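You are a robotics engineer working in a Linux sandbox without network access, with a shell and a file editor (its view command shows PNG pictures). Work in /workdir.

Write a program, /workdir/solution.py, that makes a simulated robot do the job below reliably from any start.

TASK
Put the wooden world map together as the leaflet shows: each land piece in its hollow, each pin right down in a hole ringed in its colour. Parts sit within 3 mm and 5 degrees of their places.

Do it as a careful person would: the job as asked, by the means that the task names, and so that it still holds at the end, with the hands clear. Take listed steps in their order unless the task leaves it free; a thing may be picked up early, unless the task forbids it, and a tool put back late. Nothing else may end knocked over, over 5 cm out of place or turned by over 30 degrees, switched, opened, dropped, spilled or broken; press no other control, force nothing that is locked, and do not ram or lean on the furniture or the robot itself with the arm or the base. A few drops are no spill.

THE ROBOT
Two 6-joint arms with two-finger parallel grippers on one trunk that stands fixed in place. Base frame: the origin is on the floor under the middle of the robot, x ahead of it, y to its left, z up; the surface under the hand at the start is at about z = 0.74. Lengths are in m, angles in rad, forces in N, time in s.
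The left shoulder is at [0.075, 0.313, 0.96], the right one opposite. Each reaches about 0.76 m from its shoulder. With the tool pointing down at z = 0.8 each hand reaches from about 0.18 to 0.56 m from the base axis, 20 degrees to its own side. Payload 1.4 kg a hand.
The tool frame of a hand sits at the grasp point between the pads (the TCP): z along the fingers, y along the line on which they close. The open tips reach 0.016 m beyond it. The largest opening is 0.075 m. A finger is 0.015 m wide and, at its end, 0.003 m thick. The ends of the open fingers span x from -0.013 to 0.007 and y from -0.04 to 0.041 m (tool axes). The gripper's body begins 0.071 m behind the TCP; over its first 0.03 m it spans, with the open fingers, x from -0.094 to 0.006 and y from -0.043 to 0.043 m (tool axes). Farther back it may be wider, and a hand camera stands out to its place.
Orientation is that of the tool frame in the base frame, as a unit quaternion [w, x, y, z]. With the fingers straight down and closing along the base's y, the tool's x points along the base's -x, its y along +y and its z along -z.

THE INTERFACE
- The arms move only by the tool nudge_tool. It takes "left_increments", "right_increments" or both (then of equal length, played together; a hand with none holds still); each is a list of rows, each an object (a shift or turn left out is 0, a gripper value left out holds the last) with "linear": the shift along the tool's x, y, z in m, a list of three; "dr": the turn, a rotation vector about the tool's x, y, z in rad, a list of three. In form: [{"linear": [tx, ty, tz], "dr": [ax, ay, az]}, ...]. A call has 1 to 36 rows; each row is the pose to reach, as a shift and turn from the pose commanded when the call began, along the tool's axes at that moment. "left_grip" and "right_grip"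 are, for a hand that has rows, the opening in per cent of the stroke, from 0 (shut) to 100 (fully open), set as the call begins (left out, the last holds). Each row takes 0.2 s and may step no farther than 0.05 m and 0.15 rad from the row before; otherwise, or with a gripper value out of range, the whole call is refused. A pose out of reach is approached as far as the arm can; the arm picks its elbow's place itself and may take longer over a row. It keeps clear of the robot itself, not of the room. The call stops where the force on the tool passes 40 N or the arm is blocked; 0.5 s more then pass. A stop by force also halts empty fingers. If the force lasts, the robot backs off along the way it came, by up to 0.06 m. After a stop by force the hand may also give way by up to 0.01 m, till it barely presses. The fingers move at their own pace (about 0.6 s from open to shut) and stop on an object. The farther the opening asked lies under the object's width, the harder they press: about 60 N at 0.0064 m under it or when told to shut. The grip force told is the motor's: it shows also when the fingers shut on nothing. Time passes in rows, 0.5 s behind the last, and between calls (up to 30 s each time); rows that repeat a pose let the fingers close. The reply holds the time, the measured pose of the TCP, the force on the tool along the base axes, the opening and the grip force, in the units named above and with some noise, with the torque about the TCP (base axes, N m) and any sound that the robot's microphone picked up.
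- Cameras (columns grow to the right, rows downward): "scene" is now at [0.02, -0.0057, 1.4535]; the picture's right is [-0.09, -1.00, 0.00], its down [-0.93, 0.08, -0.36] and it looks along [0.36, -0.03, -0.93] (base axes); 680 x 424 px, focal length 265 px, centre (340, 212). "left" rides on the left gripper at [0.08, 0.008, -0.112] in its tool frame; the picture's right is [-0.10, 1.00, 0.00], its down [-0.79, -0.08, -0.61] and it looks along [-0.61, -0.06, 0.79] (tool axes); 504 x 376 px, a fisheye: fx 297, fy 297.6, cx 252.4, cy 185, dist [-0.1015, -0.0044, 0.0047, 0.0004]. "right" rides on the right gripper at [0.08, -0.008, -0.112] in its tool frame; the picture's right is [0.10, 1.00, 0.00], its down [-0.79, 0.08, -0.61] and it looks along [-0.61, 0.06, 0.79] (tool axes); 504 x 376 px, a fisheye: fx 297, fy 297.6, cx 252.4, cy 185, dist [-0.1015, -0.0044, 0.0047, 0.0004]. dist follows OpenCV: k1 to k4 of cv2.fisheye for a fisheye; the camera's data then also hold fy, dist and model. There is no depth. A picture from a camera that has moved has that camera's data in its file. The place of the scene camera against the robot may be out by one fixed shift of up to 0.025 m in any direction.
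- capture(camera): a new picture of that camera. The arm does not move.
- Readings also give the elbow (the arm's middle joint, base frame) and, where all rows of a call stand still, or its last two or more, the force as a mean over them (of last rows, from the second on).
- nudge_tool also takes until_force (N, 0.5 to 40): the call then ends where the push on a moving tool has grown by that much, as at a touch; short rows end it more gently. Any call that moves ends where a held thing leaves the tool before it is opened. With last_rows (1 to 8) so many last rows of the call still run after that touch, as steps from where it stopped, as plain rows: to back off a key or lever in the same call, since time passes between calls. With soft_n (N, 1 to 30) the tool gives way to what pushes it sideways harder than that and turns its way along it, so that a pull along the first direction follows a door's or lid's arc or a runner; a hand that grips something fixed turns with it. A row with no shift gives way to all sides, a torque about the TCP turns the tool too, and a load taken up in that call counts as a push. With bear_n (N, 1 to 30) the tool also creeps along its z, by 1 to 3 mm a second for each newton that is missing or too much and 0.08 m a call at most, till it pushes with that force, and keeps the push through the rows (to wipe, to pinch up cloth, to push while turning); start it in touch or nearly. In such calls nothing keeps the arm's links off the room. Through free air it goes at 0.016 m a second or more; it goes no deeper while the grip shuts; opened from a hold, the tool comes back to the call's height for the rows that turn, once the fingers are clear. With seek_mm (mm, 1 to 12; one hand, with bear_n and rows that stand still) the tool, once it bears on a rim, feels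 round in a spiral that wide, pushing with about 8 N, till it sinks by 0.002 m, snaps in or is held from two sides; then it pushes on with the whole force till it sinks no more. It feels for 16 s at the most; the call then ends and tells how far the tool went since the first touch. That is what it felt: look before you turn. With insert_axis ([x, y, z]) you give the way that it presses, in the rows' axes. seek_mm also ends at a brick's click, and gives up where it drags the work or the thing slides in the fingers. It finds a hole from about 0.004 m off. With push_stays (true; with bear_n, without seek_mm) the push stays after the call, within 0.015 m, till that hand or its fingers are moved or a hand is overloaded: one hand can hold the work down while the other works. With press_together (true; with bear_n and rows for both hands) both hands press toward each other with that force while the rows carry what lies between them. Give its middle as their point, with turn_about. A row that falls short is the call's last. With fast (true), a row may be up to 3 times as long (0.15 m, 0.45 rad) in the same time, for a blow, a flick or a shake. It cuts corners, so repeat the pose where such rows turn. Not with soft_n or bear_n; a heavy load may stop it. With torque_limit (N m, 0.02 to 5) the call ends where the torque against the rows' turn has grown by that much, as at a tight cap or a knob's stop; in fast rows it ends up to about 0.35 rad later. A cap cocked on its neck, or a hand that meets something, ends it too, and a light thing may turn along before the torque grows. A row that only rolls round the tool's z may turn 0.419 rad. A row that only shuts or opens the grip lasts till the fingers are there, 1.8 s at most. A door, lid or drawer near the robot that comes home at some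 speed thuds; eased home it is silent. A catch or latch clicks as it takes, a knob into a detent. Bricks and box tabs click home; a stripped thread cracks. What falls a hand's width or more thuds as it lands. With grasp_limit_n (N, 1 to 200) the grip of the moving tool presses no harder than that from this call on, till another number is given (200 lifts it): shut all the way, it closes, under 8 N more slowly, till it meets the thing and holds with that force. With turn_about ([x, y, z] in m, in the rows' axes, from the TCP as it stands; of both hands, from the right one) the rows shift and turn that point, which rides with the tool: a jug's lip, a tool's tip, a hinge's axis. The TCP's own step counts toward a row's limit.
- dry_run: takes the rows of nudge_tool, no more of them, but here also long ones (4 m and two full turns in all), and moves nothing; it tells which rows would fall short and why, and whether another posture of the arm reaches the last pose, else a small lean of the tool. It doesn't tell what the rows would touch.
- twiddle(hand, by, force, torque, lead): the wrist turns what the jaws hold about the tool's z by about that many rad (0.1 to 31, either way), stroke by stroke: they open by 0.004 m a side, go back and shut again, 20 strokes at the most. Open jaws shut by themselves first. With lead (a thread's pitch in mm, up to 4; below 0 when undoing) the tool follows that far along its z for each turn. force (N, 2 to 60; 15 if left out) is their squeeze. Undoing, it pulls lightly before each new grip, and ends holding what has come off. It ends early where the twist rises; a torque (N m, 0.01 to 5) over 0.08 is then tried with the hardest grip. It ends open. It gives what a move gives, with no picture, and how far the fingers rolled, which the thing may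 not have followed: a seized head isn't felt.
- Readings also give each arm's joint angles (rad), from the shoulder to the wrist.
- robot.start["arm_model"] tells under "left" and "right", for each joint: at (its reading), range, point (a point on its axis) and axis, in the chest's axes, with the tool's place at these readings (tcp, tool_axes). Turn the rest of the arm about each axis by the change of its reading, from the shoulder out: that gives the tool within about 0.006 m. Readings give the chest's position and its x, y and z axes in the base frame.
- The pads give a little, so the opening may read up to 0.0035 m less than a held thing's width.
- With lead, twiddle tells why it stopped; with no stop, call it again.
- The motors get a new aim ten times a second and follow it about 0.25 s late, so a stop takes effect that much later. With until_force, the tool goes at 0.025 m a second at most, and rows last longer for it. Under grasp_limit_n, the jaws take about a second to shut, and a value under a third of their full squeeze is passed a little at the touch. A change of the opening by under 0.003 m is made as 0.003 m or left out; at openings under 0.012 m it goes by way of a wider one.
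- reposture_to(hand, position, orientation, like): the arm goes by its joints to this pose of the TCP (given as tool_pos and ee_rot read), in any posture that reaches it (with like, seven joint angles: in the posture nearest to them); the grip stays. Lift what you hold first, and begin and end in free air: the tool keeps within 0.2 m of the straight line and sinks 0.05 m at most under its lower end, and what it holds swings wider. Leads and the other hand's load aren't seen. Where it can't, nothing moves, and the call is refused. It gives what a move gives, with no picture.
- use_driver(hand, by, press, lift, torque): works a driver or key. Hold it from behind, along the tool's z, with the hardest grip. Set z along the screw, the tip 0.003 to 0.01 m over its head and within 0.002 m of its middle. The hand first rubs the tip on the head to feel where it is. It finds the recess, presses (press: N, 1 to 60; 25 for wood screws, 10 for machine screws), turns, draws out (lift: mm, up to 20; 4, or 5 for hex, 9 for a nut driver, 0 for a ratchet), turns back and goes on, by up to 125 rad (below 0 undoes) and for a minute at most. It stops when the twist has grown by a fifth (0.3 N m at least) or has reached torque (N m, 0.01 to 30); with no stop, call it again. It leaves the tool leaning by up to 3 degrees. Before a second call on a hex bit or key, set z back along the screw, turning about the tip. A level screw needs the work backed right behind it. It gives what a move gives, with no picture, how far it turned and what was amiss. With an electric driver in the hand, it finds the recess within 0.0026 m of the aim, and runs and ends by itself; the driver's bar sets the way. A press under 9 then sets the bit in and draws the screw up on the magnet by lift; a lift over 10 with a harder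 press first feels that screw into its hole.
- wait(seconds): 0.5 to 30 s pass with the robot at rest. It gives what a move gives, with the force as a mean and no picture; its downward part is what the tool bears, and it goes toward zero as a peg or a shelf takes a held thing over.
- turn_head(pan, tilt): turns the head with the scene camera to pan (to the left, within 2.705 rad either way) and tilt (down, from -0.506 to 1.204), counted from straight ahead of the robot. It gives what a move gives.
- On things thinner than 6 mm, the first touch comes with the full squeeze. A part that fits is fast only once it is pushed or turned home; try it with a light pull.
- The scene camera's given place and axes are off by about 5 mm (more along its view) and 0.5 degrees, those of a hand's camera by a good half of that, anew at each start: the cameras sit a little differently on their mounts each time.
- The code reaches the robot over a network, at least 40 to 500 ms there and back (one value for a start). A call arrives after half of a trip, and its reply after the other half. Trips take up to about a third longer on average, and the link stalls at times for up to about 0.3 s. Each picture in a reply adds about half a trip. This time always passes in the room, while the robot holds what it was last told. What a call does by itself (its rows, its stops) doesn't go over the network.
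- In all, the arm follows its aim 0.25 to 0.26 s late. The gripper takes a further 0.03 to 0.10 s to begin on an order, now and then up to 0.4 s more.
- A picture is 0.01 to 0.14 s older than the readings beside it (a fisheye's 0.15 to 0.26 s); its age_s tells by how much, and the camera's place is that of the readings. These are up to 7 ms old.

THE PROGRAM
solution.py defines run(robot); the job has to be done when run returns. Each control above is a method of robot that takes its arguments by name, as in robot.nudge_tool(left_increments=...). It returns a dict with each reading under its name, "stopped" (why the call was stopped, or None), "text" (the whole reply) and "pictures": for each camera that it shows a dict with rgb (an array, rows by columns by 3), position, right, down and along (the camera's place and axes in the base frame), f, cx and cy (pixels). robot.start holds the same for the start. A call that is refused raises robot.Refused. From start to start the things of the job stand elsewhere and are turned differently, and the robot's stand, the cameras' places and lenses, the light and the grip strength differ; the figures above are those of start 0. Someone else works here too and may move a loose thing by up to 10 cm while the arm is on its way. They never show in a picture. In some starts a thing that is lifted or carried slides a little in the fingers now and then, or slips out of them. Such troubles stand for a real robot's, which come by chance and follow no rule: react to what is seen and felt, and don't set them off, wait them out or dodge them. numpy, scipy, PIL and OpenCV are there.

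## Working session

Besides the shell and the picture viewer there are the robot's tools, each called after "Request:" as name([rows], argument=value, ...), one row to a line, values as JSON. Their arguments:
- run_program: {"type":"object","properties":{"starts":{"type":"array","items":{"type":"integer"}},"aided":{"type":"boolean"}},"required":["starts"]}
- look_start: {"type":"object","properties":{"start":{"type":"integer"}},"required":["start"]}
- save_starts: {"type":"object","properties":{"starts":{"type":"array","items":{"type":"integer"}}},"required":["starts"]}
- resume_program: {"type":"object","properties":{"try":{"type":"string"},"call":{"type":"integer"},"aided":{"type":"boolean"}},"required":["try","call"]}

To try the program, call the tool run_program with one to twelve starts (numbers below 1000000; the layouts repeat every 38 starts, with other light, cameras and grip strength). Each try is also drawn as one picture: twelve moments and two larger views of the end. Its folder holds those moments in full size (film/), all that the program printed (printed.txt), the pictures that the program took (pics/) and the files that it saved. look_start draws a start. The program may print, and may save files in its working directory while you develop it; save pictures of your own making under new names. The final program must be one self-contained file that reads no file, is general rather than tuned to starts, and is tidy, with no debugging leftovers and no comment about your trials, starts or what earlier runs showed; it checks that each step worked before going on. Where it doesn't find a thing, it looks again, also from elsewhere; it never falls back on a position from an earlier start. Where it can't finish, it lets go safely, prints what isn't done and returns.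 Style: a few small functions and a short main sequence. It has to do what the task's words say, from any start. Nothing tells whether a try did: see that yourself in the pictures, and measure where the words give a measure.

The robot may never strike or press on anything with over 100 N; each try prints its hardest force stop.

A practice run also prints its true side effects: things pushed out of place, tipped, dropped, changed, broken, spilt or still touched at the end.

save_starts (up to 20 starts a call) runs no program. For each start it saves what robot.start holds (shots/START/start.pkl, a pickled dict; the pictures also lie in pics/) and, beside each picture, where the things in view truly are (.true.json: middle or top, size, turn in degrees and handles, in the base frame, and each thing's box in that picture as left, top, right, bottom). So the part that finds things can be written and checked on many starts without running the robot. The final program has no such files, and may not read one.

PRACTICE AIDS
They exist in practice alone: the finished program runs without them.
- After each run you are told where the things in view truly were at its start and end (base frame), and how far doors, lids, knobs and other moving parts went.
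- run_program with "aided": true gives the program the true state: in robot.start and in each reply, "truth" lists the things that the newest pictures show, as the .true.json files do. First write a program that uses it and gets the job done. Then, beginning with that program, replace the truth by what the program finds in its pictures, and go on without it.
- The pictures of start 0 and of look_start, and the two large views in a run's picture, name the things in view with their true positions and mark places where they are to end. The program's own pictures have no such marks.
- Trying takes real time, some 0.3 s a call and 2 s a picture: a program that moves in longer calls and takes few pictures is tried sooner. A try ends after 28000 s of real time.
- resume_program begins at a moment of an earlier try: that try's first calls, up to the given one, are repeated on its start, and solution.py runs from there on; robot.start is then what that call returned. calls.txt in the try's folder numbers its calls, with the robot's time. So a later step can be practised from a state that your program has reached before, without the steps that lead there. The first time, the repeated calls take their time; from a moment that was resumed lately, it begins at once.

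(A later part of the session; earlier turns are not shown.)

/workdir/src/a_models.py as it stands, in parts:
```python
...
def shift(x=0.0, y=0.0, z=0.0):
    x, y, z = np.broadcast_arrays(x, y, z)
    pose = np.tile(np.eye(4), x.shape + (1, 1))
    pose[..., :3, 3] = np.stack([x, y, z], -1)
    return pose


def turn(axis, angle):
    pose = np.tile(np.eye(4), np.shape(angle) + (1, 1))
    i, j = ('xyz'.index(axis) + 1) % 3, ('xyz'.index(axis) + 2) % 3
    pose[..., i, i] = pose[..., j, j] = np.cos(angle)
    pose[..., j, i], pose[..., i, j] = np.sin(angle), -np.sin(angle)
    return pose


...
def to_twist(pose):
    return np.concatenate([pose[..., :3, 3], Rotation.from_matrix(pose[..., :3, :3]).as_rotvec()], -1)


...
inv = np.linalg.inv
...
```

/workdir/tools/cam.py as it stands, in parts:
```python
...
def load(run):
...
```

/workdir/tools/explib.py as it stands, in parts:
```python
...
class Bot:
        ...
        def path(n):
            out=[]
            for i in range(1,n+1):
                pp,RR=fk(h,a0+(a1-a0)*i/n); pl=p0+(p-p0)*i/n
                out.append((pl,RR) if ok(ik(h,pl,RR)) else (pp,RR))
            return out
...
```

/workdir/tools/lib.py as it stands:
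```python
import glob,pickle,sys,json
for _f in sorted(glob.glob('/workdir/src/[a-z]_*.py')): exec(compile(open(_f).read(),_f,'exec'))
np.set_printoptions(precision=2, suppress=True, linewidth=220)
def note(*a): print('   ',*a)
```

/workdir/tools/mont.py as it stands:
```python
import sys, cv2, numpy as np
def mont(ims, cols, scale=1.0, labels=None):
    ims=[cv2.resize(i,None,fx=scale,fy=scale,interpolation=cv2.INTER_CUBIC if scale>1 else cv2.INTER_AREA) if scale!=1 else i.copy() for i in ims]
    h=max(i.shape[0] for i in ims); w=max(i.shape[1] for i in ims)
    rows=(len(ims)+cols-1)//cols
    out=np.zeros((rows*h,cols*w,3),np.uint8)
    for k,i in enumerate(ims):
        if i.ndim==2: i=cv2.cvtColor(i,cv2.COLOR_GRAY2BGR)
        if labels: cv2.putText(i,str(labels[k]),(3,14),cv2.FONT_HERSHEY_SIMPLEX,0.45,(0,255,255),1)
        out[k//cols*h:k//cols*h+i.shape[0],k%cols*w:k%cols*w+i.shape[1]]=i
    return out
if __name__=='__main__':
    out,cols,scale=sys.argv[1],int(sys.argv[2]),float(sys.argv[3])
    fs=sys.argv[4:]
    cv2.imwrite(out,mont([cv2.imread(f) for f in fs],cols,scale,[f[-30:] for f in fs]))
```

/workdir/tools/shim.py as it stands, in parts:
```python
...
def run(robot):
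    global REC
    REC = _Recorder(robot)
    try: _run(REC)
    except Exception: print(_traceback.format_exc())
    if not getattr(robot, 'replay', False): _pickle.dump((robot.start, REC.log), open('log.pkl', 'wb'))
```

View /workdir/v/m.png

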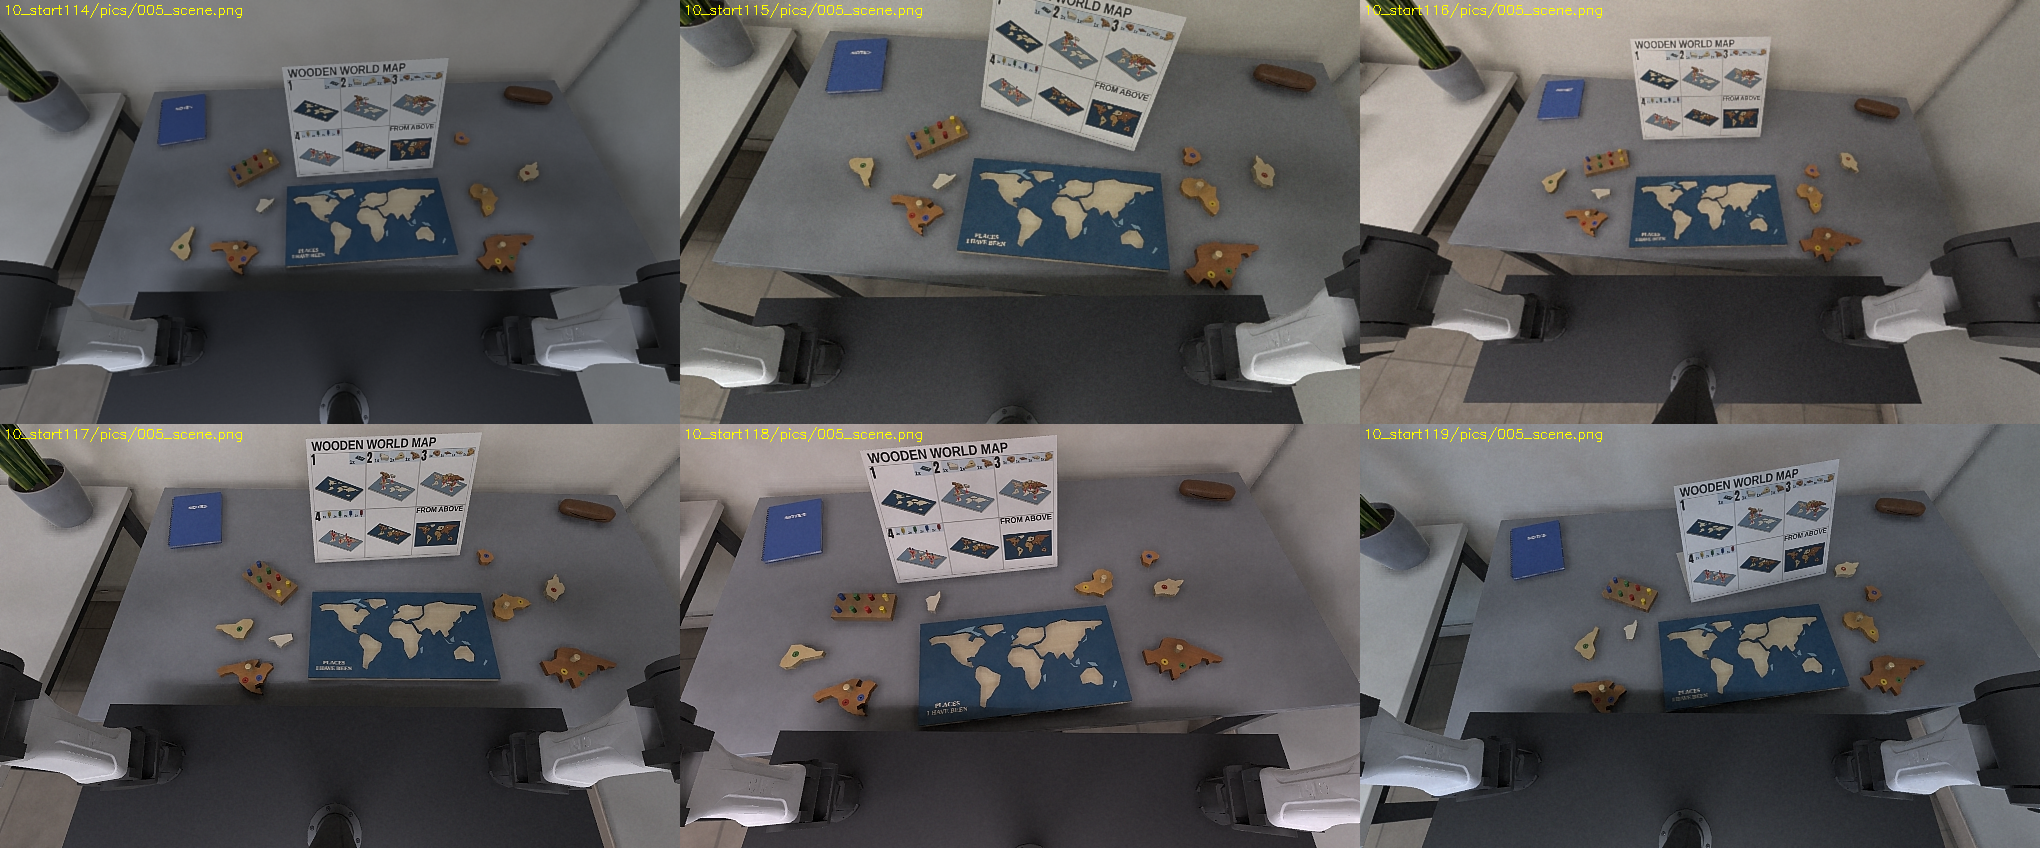

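Request:
run_program(starts=[131,132,133,137,138,139,148,149])

```text
start 131: the program ran to its end; ended at 17 s after 8 calls; force stops 0; side effects: none; picture: runs/011_start131/film.png
truly, at the start (base frame, m): map board middle [0.325, -0.067, 0.749], turned -89.0 degrees; north america piece middle [0.23, 0.274, 0.756], turned -91.0 degrees; south america piece middle [0.405, 0.411, 0.747], turned -38.0 degrees; greenland piece middle [0.336, 0.238, 0.747], turned -49.0 degrees; africa piece middle [0.351, -0.38, 0.756], turned -85.0 degrees; europe piece middle [0.294, -0.529, 0.747], turned -134.0 degrees; asia piece middle [0.187, -0.447, 0.756], turned -97.0 degrees; australia piece middle [0.51, -0.387, 0.747], turned -80.0 degrees; blue map pin middle [0.409, 0.301, 0.746], turned -38.0 degrees; green map pin middle [0.487, 0.277, 0.761], turned -96.0 degrees; red map pin middle [0.484, 0.241, 0.761], turned -96.0 degrees; yellow map pin middle [0.437, 0.202, 0.746], turned 96.0 degrees; blue map pin middle [0.527, 0.309, 0.761], turned -96.0 degrees; green map pin middle [0.523, 0.273, 0.761], turned -96.0 degrees; red map pin middle [0.519, 0.238, 0.761], turned -96.0 degrees; yellow map pin middle [0.516, 0.202, 0.761], turned -96.0 degrees
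truly, at the end (base frame, m): map board middle [0.325, -0.067, 0.749], turned -89.0 degrees; north america piece middle [0.23, 0.274, 0.756], turned -91.0 degrees; south america piece middle [0.405, 0.411, 0.747], turned -38.0 degrees; greenland piece middle [0.336, 0.238, 0.747], turned -49.0 degrees; africa piece middle [0.351, -0.38, 0.756], turned -85.0 degrees; europe piece middle [0.294, -0.529, 0.747], turned -134.0 degrees; asia piece middle [0.187, -0.447, 0.756], turned -97.0 degrees; australia piece middle [0.51, -0.387, 0.747], turned -80.0 degrees; blue map pin middle [0.409, 0.301, 0.746], turned -38.0 degrees; green map pin middle [0.487, 0.277, 0.761], turned -96.0 degrees; red map pin middle [0.484, 0.241, 0.761], turned -96.0 degrees; yellow map pin middle [0.437, 0.202, 0.746], turned 96.0 degrees; blue map pin middle [0.527, 0.309, 0.761], turned -96.0 degrees; green map pin middle [0.523, 0.273, 0.761], turned -96.0 degrees; red map pin middle [0.519, 0.238, 0.761], turned -96.0 degrees; yellow map pin middle [0.516, 0.202, 0.761], turned -96.0 degrees

start 132: the program ran to its end; ended at 18 s after 8 calls; force stops 0; side effects: none; picture: runs/011_start132/film.png
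truly, at the start (base frame, m): map board middle [0.323, -0.134, 0.749], turned 84.0 degrees; north america piece middle [0.235, 0.252, 0.756], turned -84.0 degrees; south america piece middle [0.364, 0.336, 0.747], turned -24.0 degrees; greenland piece middle [0.336, 0.155, 0.747], turned -59.0 degrees; africa piece middle [0.346, -0.429, 0.756], turned -95.0 degrees; europe piece middle [0.397, -0.536, 0.747], turned -99.0 degrees; asia piece middle [0.172, -0.521, 0.756], turned -93.0 degrees; australia piece middle [0.542, -0.438, 0.747], turned -15.0 degrees; blue map pin middle [0.48, 0.26, 0.761], turned -94.0 degrees; green map pin middle [0.478, 0.224, 0.761], turned -94.0 degrees; red map pin middle [0.475, 0.188, 0.761], turned -94.0 degrees; yellow map pin middle [0.473, 0.152, 0.761], turned -94.0 degrees; blue map pin middle [0.516, 0.258, 0.761], turned -94.0 degrees; green map pin middle [0.514, 0.222, 0.761], turned -94.0 degrees; red map pin middle [0.511, 0.186, 0.761], turned -94.0 degrees; yellow map pin middle [0.508, 0.15, 0.761], turned -94.0 degrees
truly, at the end (base frame, m): map board middle [0.323, -0.134, 0.749], turned 84.0 degrees; north america piece middle [0.235, 0.252, 0.756], turned -84.0 degrees; south america piece middle [0.364, 0.336, 0.747], turned -24.0 degrees; greenland piece middle [0.336, 0.155, 0.747], turned -59.0 degrees; africa piece middle [0.346, -0.429, 0.756], turned -95.0 degrees; europe piece middle [0.397, -0.536, 0.747], turned -99.0 degrees; asia piece middle [0.172, -0.521, 0.756], turned -93.0 degrees; australia piece middle [0.542, -0.438, 0.747], turned -15.0 degrees; blue map pin middle [0.48, 0.26, 0.761], turned -94.0 degrees; green map pin middle [0.478, 0.224, 0.761], turned -94.0 degrees; red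 map pin middle [0.475, 0.188, 0.761], turned -94.0 degrees; yellow map pin middle [0.473, 0.152, 0.761], turned -94.0 degrees; red map pin middle [0.511, 0.186, 0.761], turned -94.0 degrees; yellow map pin middle [0.508, 0.15, 0.761], turned -94.0 degrees

start 133: the program ran to its end; ended at 17 s after 8 calls; force stops 0; side effects: none; picture: runs/011_start133/film.png
truly, at the start (base frame, m): map board middle [0.316, -0.112, 0.749], turned -93.0 degrees; north america piece middle [0.265, 0.241, 0.756], turned -86.0 degrees; south america piece middle [0.42, 0.315, 0.747], turned -109.0 degrees; greenland piece middle [0.51, 0.084, 0.747], turned 15.0 degrees; africa piece middle [0.378, -0.428, 0.756], turned -97.0 degrees; europe piece middle [0.369, -0.579, 0.747], turned 131.0 degrees; asia piece middle [0.242, -0.466, 0.756], turned -97.0 degrees; australia piece middle [0.499, -0.436, 0.747], turned -24.0 degrees; blue map pin middle [0.564, 0.258, 0.761], turned -91.0 degrees; green map pin middle [0.563, 0.222, 0.761], turned -91.0 degrees; red map pin middle [0.563, 0.186, 0.761], turned -91.0 degrees; yellow map pin middle [0.563, 0.15, 0.761], turned -91.0 degrees; blue map pin middle [0.6, 0.257, 0.761], turned -91.0 degrees; green map pin middle [0.599, 0.221, 0.761], turned -91.0 degrees; red map pin middle [0.599, 0.185, 0.761], turned -91.0 degrees; yellow map pin middle [0.599, 0.149, 0.761], turned -91.0 degrees
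truly, at the end (base frame, m): map board middle [0.316, -0.112, 0.749], turned -93.0 degrees; north america piece middle [0.265, 0.241, 0.756], turned -86.0 degrees; south america piece middle [0.42, 0.315, 0.747], turned -109.0 degrees; greenland piece middle [0.51, 0.084, 0.747], turned 15.0 degrees; africa piece middle [0.378, -0.428, 0.756], turned -97.0 degrees; europe piece middle [0.369, -0.579, 0.747], turned 131.0 degrees; asia piece middle [0.242, -0.466, 0.756], turned -97.0 degrees; australia piece middle [0.499, -0.436, 0.747], turned -24.0 degrees; blue map pin middle [0.564, 0.258, 0.761], turned -91.0 degrees; green map pin middle [0.563, 0.222, 0.761], turned -91.0 degrees; red map pin middle [0.563, 0.186, 0.761], turned -91.0 degrees; yellow map pin middle [0.563, 0.15, 0.761], turned -91.0 degrees; blue map pin middle [0.6, 0.257, 0.761], turned -91.0 degrees; green map pin middle [0.599, 0.221, 0.761], turned -91.0 degrees; red map pin middle [0.599, 0.185, 0.761], turned -91.0 degrees; yellow map pin middle [0.599, 0.149, 0.761], turned -91.0 degrees

start 137: the program ran to its end; ended at 17 s after 8 calls; force stops 0; side effects: none; picture: runs/011_start137/film.png
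truly, at the start (base frame, m): map board middle [0.446, -0.063, 0.749], turned -95.0 degrees; north america piece middle [0.312, 0.272, 0.756], turned -99.0 degrees; south america piece middle [0.45, 0.394, 0.747], turned -174.0 degrees; greenland piece middle [0.44, 0.266, 0.747], turned -68.0 degrees; africa piece middle [0.473, -0.413, 0.756], turned -92.0 degrees; europe piece middle [0.491, -0.514, 0.747], turned 9.0 degrees; asia piece middle [0.287, -0.43, 0.756], turned -87.0 degrees; australia piece middle [0.752, -0.268, 0.747], turned 150.0 degrees; blue map pin middle [0.544, 0.323, 0.761], turned -94.0 degrees; green map pin middle [0.541, 0.287, 0.761], turned -94.0 degrees; red map pin middle [0.539, 0.251, 0.761], turned -94.0 degrees; yellow map pin middle [0.537, 0.215, 0.761], turned -94.0 degrees; blue map pin middle [0.58, 0.32, 0.761], turned -94.0 degrees; green map pin middle [0.577, 0.284, 0.761], turned -94.0 degrees; red map pin middle [0.575, 0.248, 0.761], turned -94.0 degrees; yellow map pin middle [0.573, 0.213, 0.761], turned -94.0 degrees
truly, at the end (base frame, m): map board middle [0.446, -0.063, 0.749], turned -95.0 degrees; north america piece middle [0.312, 0.272, 0.756], turned -99.0 degrees; south america piece middle [0.45, 0.394, 0.747], turned -174.0 degrees; greenland piece middle [0.44, 0.266, 0.747], turned -68.0 degrees; africa piece middle [0.473, -0.413, 0.756], turned -92.0 degrees; europe piece middle [0.491, -0.514, 0.747], turned 9.0 degrees; asia piece middle [0.287, -0.43, 0.756], turned -87.0 degrees; australia piece middle [0.752, -0.268, 0.747], turned 150.0 degrees; blue map pin middle [0.544, 0.323, 0.761], turned -94.0 degrees; green map pin middle [0.541, 0.287, 0.761], turned -94.0 degrees; red map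 pin middle [0.539, 0.251, 0.761], turned -94.0 degrees; yellow map pin middle [0.537, 0.215, 0.761], turned -94.0 degrees; blue map pin middle [0.58, 0.32, 0.761], turned -94.0 degrees; green map pin middle [0.577, 0.284, 0.761], turned -94.0 degrees; red map pin middle [0.575, 0.248, 0.761], turned -94.0 degrees; yellow map pin middle [0.573, 0.213, 0.761], turned -94.0 degrees

start 138: the program ran to its end; ended at 17 s after 8 calls; force stops 0; side effects: none; picture: runs/011_start138/film.png
truly, at the start (base frame, m): map board middle [0.428, 0.043, 0.749], turned -85.0 degrees; north america piece middle [0.298, 0.351, 0.756], turned -70.0 degrees; south america piece middle [0.557, 0.54, 0.747], turned -115.0 degrees; greenland piece middle [0.445, 0.32, 0.747], turned -152.0 degrees; africa piece middle [0.553, -0.269, 0.756], turned -78.0 degrees; europe piece middle [0.529, -0.376, 0.747], turned -179.0 degrees; asia piece middle [0.369, -0.366, 0.756], turned -97.0 degrees; australia piece middle [0.635, -0.059, 0.747], turned -30.0 degrees; blue map pin middle [0.443, 0.377, 0.746], turned 174.0 degrees; green map pin middle [0.561, 0.354, 0.761], turned -88.0 degrees; red map pin middle [0.562, 0.318, 0.761], turned -88.0 degrees; yellow map pin middle [0.564, 0.282, 0.761], turned -88.0 degrees; blue map pin middle [0.596, 0.391, 0.761], turned -88.0 degrees; green map pin middle [0.597, 0.355, 0.761], turned -88.0 degrees; red map pin middle [0.598, 0.319, 0.761], turned -88.0 degrees; yellow map pin middle [0.599, 0.283, 0.761], turned -88.0 degrees
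truly, at the end (base frame, m): map board middle [0.428, 0.043, 0.749], turned -85.0 degrees; north america piece middle [0.298, 0.351, 0.756], turned -70.0 degrees; south america piece middle [0.557, 0.54, 0.747], turned -115.0 degrees; greenland piece middle [0.445, 0.32, 0.747], turned -152.0 degrees; africa piece middle [0.553, -0.269, 0.756], turned -78.0 degrees; europe piece middle [0.529, -0.376, 0.747], turned -179.0 degrees; asia piece middle [0.369, -0.366, 0.756], turned -97.0 degrees; australia piece middle [0.635, -0.059, 0.747], turned -30.0 degrees; blue map pin middle [0.443, 0.377, 0.746], turned 174.0 degrees; green map pin middle [0.561, 0.354, 0.761], turned -88.0 degrees; red map pin middle [0.562, 0.318, 0.761], turned -88.0 degrees; yellow map pin middle [0.564, 0.282, 0.761], turned -88.0 degrees; blue map pin middle [0.596, 0.391, 0.761], turned -88.0 degrees; green map pin middle [0.597, 0.355, 0.761], turned -88.0 degrees; red map pin middle [0.598, 0.319, 0.761], turned -88.0 degrees; yellow map pin middle [0.599, 0.283, 0.761], turned -88.0 degrees

start 139: the program ran to its end; ended at 16 s after 8 calls; force stops 0; side effects: none; picture: runs/011_start139/film.png
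truly, at the start (base frame, m): map board middle [0.342, -0.15, 0.749], turned -91.0 degrees; north america piece middle [0.315, 0.185, 0.756], turned -100.0 degrees; south america piece middle [0.39, 0.341, 0.747], turned -103.0 degrees; greenland piece middle [0.565, 0.063, 0.747], turned 125.0 degrees; africa piece middle [0.446, -0.464, 0.756], turned -100.0 degrees; europe piece middle [0.452, -0.655, 0.747], turned -50.0 degrees; asia piece middle [0.28, -0.506, 0.756], turned -101.0 degrees; australia piece middle [0.586, -0.457, 0.747], turned -119.0 degrees; blue map pin middle [0.551, 0.286, 0.761], turned -83.0 degrees; green map pin middle [0.555, 0.25, 0.761], turned -83.0 degrees; red map pin middle [0.559, 0.214, 0.761], turned -83.0 degrees; yellow map pin middle [0.563, 0.178, 0.761], turned -83.0 degrees; blue map pin middle [0.587, 0.29, 0.761], turned -83.0 degrees; green map pin middle [0.591, 0.254, 0.761], turned -83.0 degrees; red map pin middle [0.595, 0.218, 0.761], turned -83.0 degrees; pin holder middle [0.575, 0.234, 0.749], turned -83.0 degrees
truly, at the end (base frame, m): map board middle [0.342, -0.15, 0.749], turned -91.0 degrees; north america piece middle [0.315, 0.185, 0.756], turned -100.0 degrees; south america piece middle [0.39, 0.341, 0.747], turned -103.0 degrees; greenland piece middle [0.565, 0.063, 0.747], turned 125.0 degrees; africa piece middle [0.446, -0.464, 0.756], turned -100.0 degrees; europe piece middle [0.452, -0.655, 0.747], turned -50.0 degrees; asia piece middle [0.28, -0.506, 0.756], turned -101.0 degrees; australia piece middle [0.586, -0.457, 0.747], turned -119.0 degrees; blue map pin middle [0.551, 0.286, 0.761], turned -83.0 degrees; green map pin middle [0.555, 0.25, 0.761], turned -83.0 degrees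; red map pin middle [0.559, 0.214, 0.761], turned -83.0 degrees; blue map pin middle [0.587, 0.29, 0.761], turned -83.0 degrees; green map pin middle [0.591, 0.254, 0.761], turned -83.0 degrees

start 148: the program ran to its end; ended at 17 s after 8 calls; force stops 0; side effects: none; picture: runs/011_start148/film.png
truly, at the start (base frame, m): map board middle [0.44, -0.128, 0.749], turned -91.0 degrees; north america piece middle [0.357, 0.211, 0.756], turned -88.0 degrees; south america piece middle [0.484, 0.324, 0.747], turned -3.0 degrees; greenland piece middle [0.49, 0.222, 0.747], turned 103.0 degrees; africa piece middle [0.422, -0.429, 0.756], turned -84.0 degrees; europe piece middle [0.39, -0.593, 0.747], turned 177.0 degrees; asia piece middle [0.273, -0.516, 0.756], turned -93.0 degrees; australia piece middle [0.485, -0.547, 0.747], turned -167.0 degrees; blue map pin middle [0.593, 0.246, 0.761], turned -96.0 degrees; green map pin middle [0.589, 0.21, 0.761], turned -96.0 degrees; red map pin middle [0.585, 0.174, 0.761], turned -96.0 degrees; yellow map pin middle [0.581, 0.138, 0.761], turned -96.0 degrees; blue map pin middle [0.629, 0.242, 0.761], turned -96.0 degrees; green map pin middle [0.625, 0.206, 0.761], turned -96.0 degrees; red map pin middle [0.621, 0.17, 0.761], turned -96.0 degrees; yellow map pin middle [0.691, 0.172, 0.746], turned -89.0 degrees
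truly, at the end (base frame, m): map board middle [0.44, -0.128, 0.749], turned -91.0 degrees; north america piece middle [0.357, 0.211, 0.756], turned -88.0 degrees; south america piece middle [0.484, 0.324, 0.747], turned -3.0 degrees; greenland piece middle [0.49, 0.222, 0.747], turned 103.0 degrees; africa piece middle [0.422, -0.429, 0.756], turned -84.0 degrees; europe piece middle [0.39, -0.593, 0.747], turned 177.0 degrees; asia piece middle [0.273, -0.516, 0.756], turned -93.0 degrees; australia piece middle [0.485, -0.547, 0.747], turned -167.0 degrees; blue map pin middle [0.593, 0.246, 0.761], turned -96.0 degrees; green map pin middle [0.589, 0.21, 0.761], turned -96.0 degrees; red map pin middle [0.585, 0.174, 0.761], turned -96.0 degrees; yellow map pin middle [0.581, 0.138, 0.761], turned -96.0 degrees; blue map pin middle [0.629, 0.242, 0.761], turned -96.0 degrees; green map pin middle [0.625, 0.206, 0.761], turned -96.0 degrees; red map pin middle [0.621, 0.17, 0.761], turned -96.0 degrees; yellow map pin middle [0.691, 0.172, 0.746], turned -89.0 degrees

start 149: the program ran to its end; ended at 19 s after 8 calls; force stops 0; side effects: none; picture: runs/011_start149/film.png
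truly, at the start (base frame, m): map board middle [0.296, -0.148, 0.749], turned -95.0 degrees; north america piece middle [0.209, 0.239, 0.756], turned -81.0 degrees; south america piece middle [0.348, 0.318, 0.747], turned 136.0 degrees; greenland piece middle [0.316, 0.158, 0.747], turned -73.0 degrees; africa piece middle [0.352, -0.496, 0.756], turned -98.0 degrees; europe piece middle [0.494, -0.526, 0.747], turned 125.0 degrees; asia piece middle [0.159, -0.497, 0.756], turned -88.0 degrees; australia piece middle [0.46, -0.376, 0.747], turned 97.0 degrees; blue map pin middle [0.449, 0.258, 0.761], turned -97.0 degrees; green map pin middle [0.444, 0.223, 0.761], turned -97.0 degrees; red map pin middle [0.44, 0.187, 0.761], turned -97.0 degrees; yellow map pin middle [0.435, 0.151, 0.761], turned -97.0 degrees; blue map pin middle [0.484, 0.254, 0.761], turned -97.0 degrees; green map pin middle [0.48, 0.218, 0.761], turned -97.0 degrees; red map pin middle [0.475, 0.183, 0.761], turned -97.0 degrees; yellow map pin middle [0.471, 0.147, 0.761], turned -97.0 degrees
truly, at the end (base frame, m): map board middle [0.296, -0.148, 0.749], turned -95.0 degrees; north america piece middle [0.209, 0.239, 0.756], turned -81.0 degrees; south america piece middle [0.348, 0.318, 0.747], turned 136.0 degrees; greenland piece middle [0.316, 0.158, 0.747], turned -73.0 degrees; africa piece middle [0.352, -0.496, 0.756], turned -98.0 degrees; europe piece middle [0.494, -0.526, 0.747], turned 125.0 degrees; asia piece middle [0.159, -0.497, 0.756], turned -88.0 degrees; australia piece middle [0.46, -0.376, 0.747], turned 97.0 degrees; blue map pin middle [0.449, 0.258, 0.761], turned -97.0 degrees; green map pin middle [0.444, 0.223, 0.761], turned -97.0 degrees; red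 map pin middle [0.44, 0.187, 0.761], turned -97.0 degrees; yellow map pin middle [0.435, 0.151, 0.761], turned -97.0 degrees; blue map pin middle [0.484, 0.254, 0.761], turned -97.0 degrees; red map pin middle [0.475, 0.183, 0.761], turned -97.0 degrees; yellow map pin middle [0.471, 0.147, 0.761], turned -97.0 degrees
```

```bash
cd /workdir && ls runs/009_start0 runs/011_start131; cat runs/010_start114/pics/005_scene.json; cat runs/010_start114/calls.txt | cut -c1-200
```

```text
runs/009_start0:
calls.txt
film
film.png
pics
printed.txt
solution.py

runs/011_start131:
calls.txt
film
film.png
pics
printed.txt
solution.py
{"position": [0.03, -0.0002, 1.4606], "right": [-0.0026, -1.0, 0.0], "down": [-0.8914, 0.0024, -0.4532], "along": [0.4532, -0.0012, -0.8914], "f": 281.7, "cx": 340.0, "cy": 212.0, "age_s": 0.048}1 4.8 s nudge_tool
2 10.7 s nudge_tool
3 11.9 s turn_head
4 12.0 s capture
5 13.5 s turn_head
6 13.6 s capture
7 15.4 s turn_head
8 15.6 s capture
```

```bash
cd /workdir && python tools/mont.py v/m.png 3 1.0 runs/011_start1{31,32,37,38,48,49}/pics/005_scene.png
```

```text
[ WARN:0@0.012] global loadsave.cpp:275 findDecoder imread_('runs/011_start131/pics/005_scene.png'): can't open/read file: check file path/integrity
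[ WARN:0@0.012] global loadsave.cpp:275 findDecoder imread_('runs/011_start132/pics/005_scene.png'): can't open/read file: check file path/integrity
[ WARN:0@0.012] global loadsave.cpp:275 findDecoder imread_('runs/011_start137/pics/005_scene.png'): can't open/read file: check file path/integrity
[ WARN:0@0.012] global loadsave.cpp:275 findDecoder imread_('runs/011_start138/pics/005_scene.png'): can't open/read file: check file path/integrity
[ WARN:0@0.027] global loadsave.cpp:275 findDecoder imread_('runs/011_start149/pics/005_scene.png'): can't open/read file: check file path/integrity
Traceback (most recent call last):
  File "/workdir/tools/mont.py", line 15, in <module>
    cv2.imwrite(out,mont([cv2.imread(f) for f in fs],cols,scale,[f[-30:] for f in fs]))
                    ~~~~^^^^^^^^^^^^^^^^^^^^^^^^^^^^^^^^^^^^^^^^^^^^^^^^^^^^^^^^^^^^^^
  File "/workdir/tools/mont.py", line 3, in mont
    ims=[cv2.resize(i,None,fx=scale,fy=scale,interpolation=cv2.INTER_CUBIC if scale>1 else cv2.INTER_AREA) if scale!=1 else i.copy() for i in ims]
                                                                                                                            ^^^^^^
AttributeError: 'NoneType' object has no attribute 'copy'
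```

View /workdir/v/m.png

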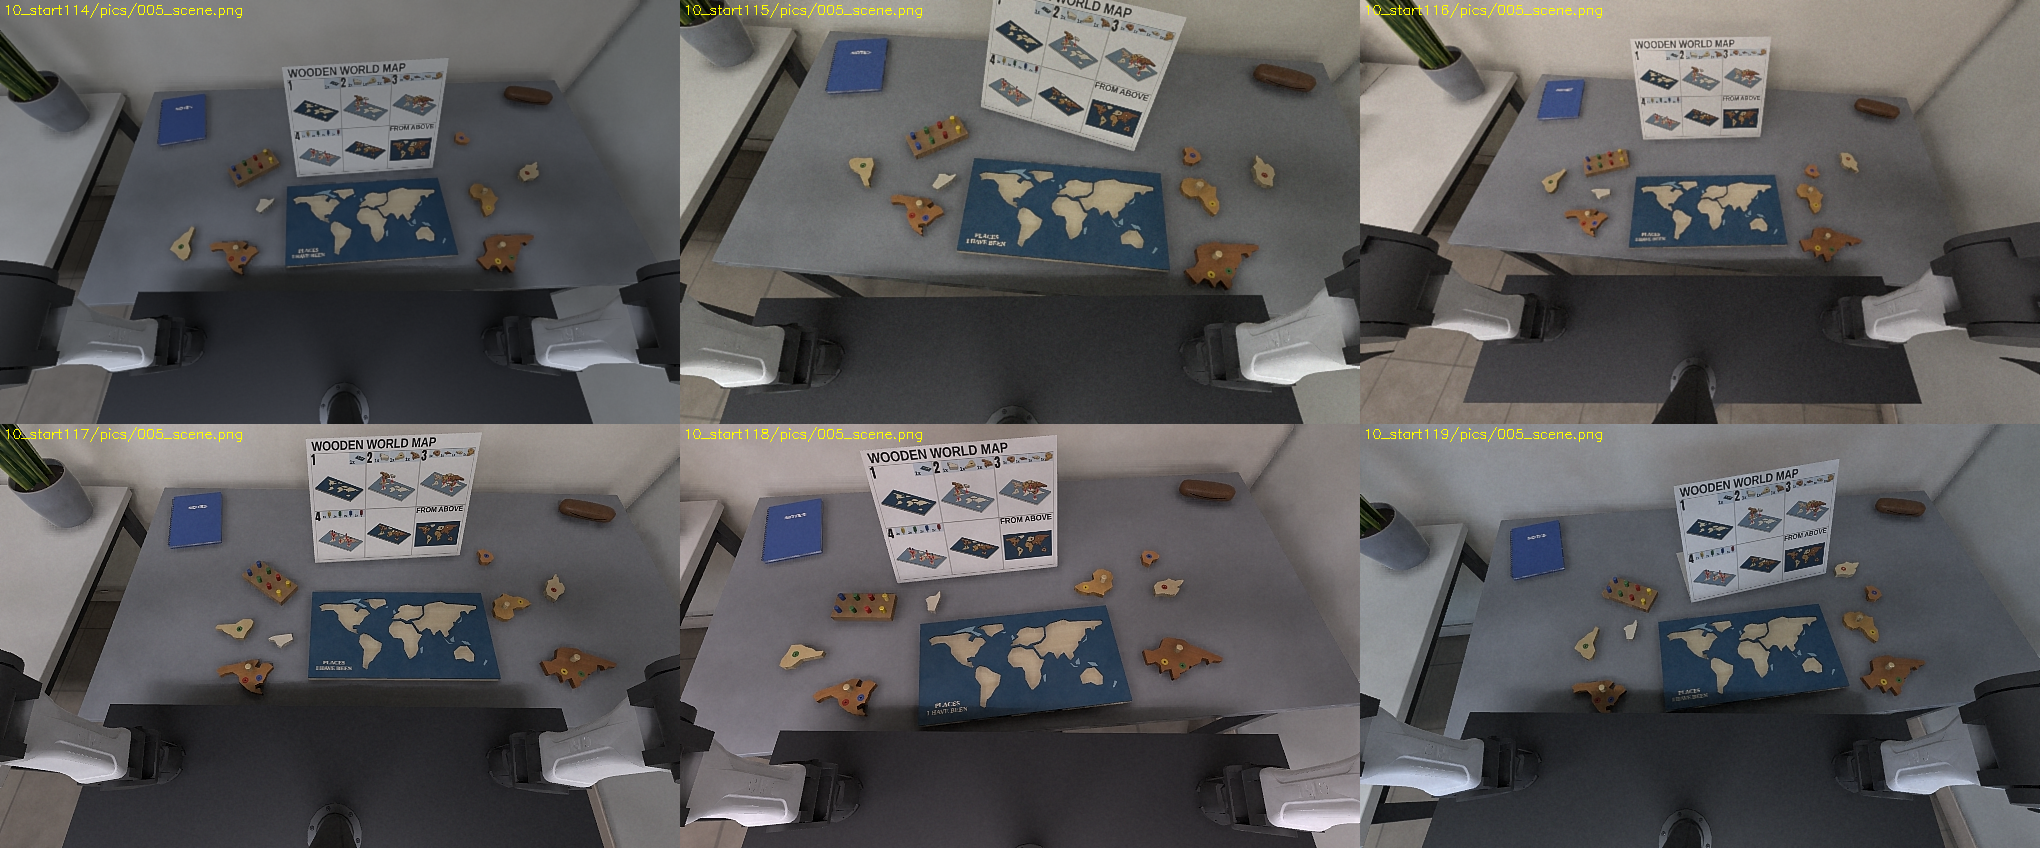

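```bash
cd /workdir && sed -i "s/if not getattr(robot, 'replay', False): /if 'REPLAY' not in globals(): /" tools/shim.py && cat >> tools/lib.py <<'EOF'
def load_pic(png):
    d=json.load(open(png[:-4]+'.json')); d['rgb']=cv2.imread(png)[...,::-1].copy(); return d
def truth_of(start):
    out={}
    for f in glob.glob(f'/workdir/shots/{start%38}/pics/*.true.json'):
        d=json.load(open(f))
        for t in [v for v in d.values() if isinstance(v,list)][0]: out[(t['name'],tuple(t['centre']))]=t
    return list(out.values())
NAMES={'Greenland':'greenland piece','South America':'south america piece','North America':'north america piece','Australia':'australia piece','Europe':'europe piece','Africa':'africa piece','Asia':'asia piece','board':'map board'}
def tpose(t): return shift(t['centre'][0],t['centre'][1],t['foot_top_z'][0])@turn('z',np.radians(t['yaw']))
def tw(a,b): return to_twist(inv(a)@b)*1000
EOF
python - <<'EOF'
import glob,sys,json
sys.path.insert(0,'tools')
from mont import mont
import cv2
ims=[];ls=[]
for s in (131,132,137,138,148,149):
    f=sorted(glob.glob(f'runs/011_start{s}/pics/*scene.png'))[1]; ims.append(cv2.imread(f)); ls.append(s)
cv2.imwrite('v/m.png',mont(ims,3,1,ls))
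print(json.load(open('shots/0/pics/000_scene.true.json')).keys())
EOF
```

```text
dict_keys(['time_s', 'things'])
```

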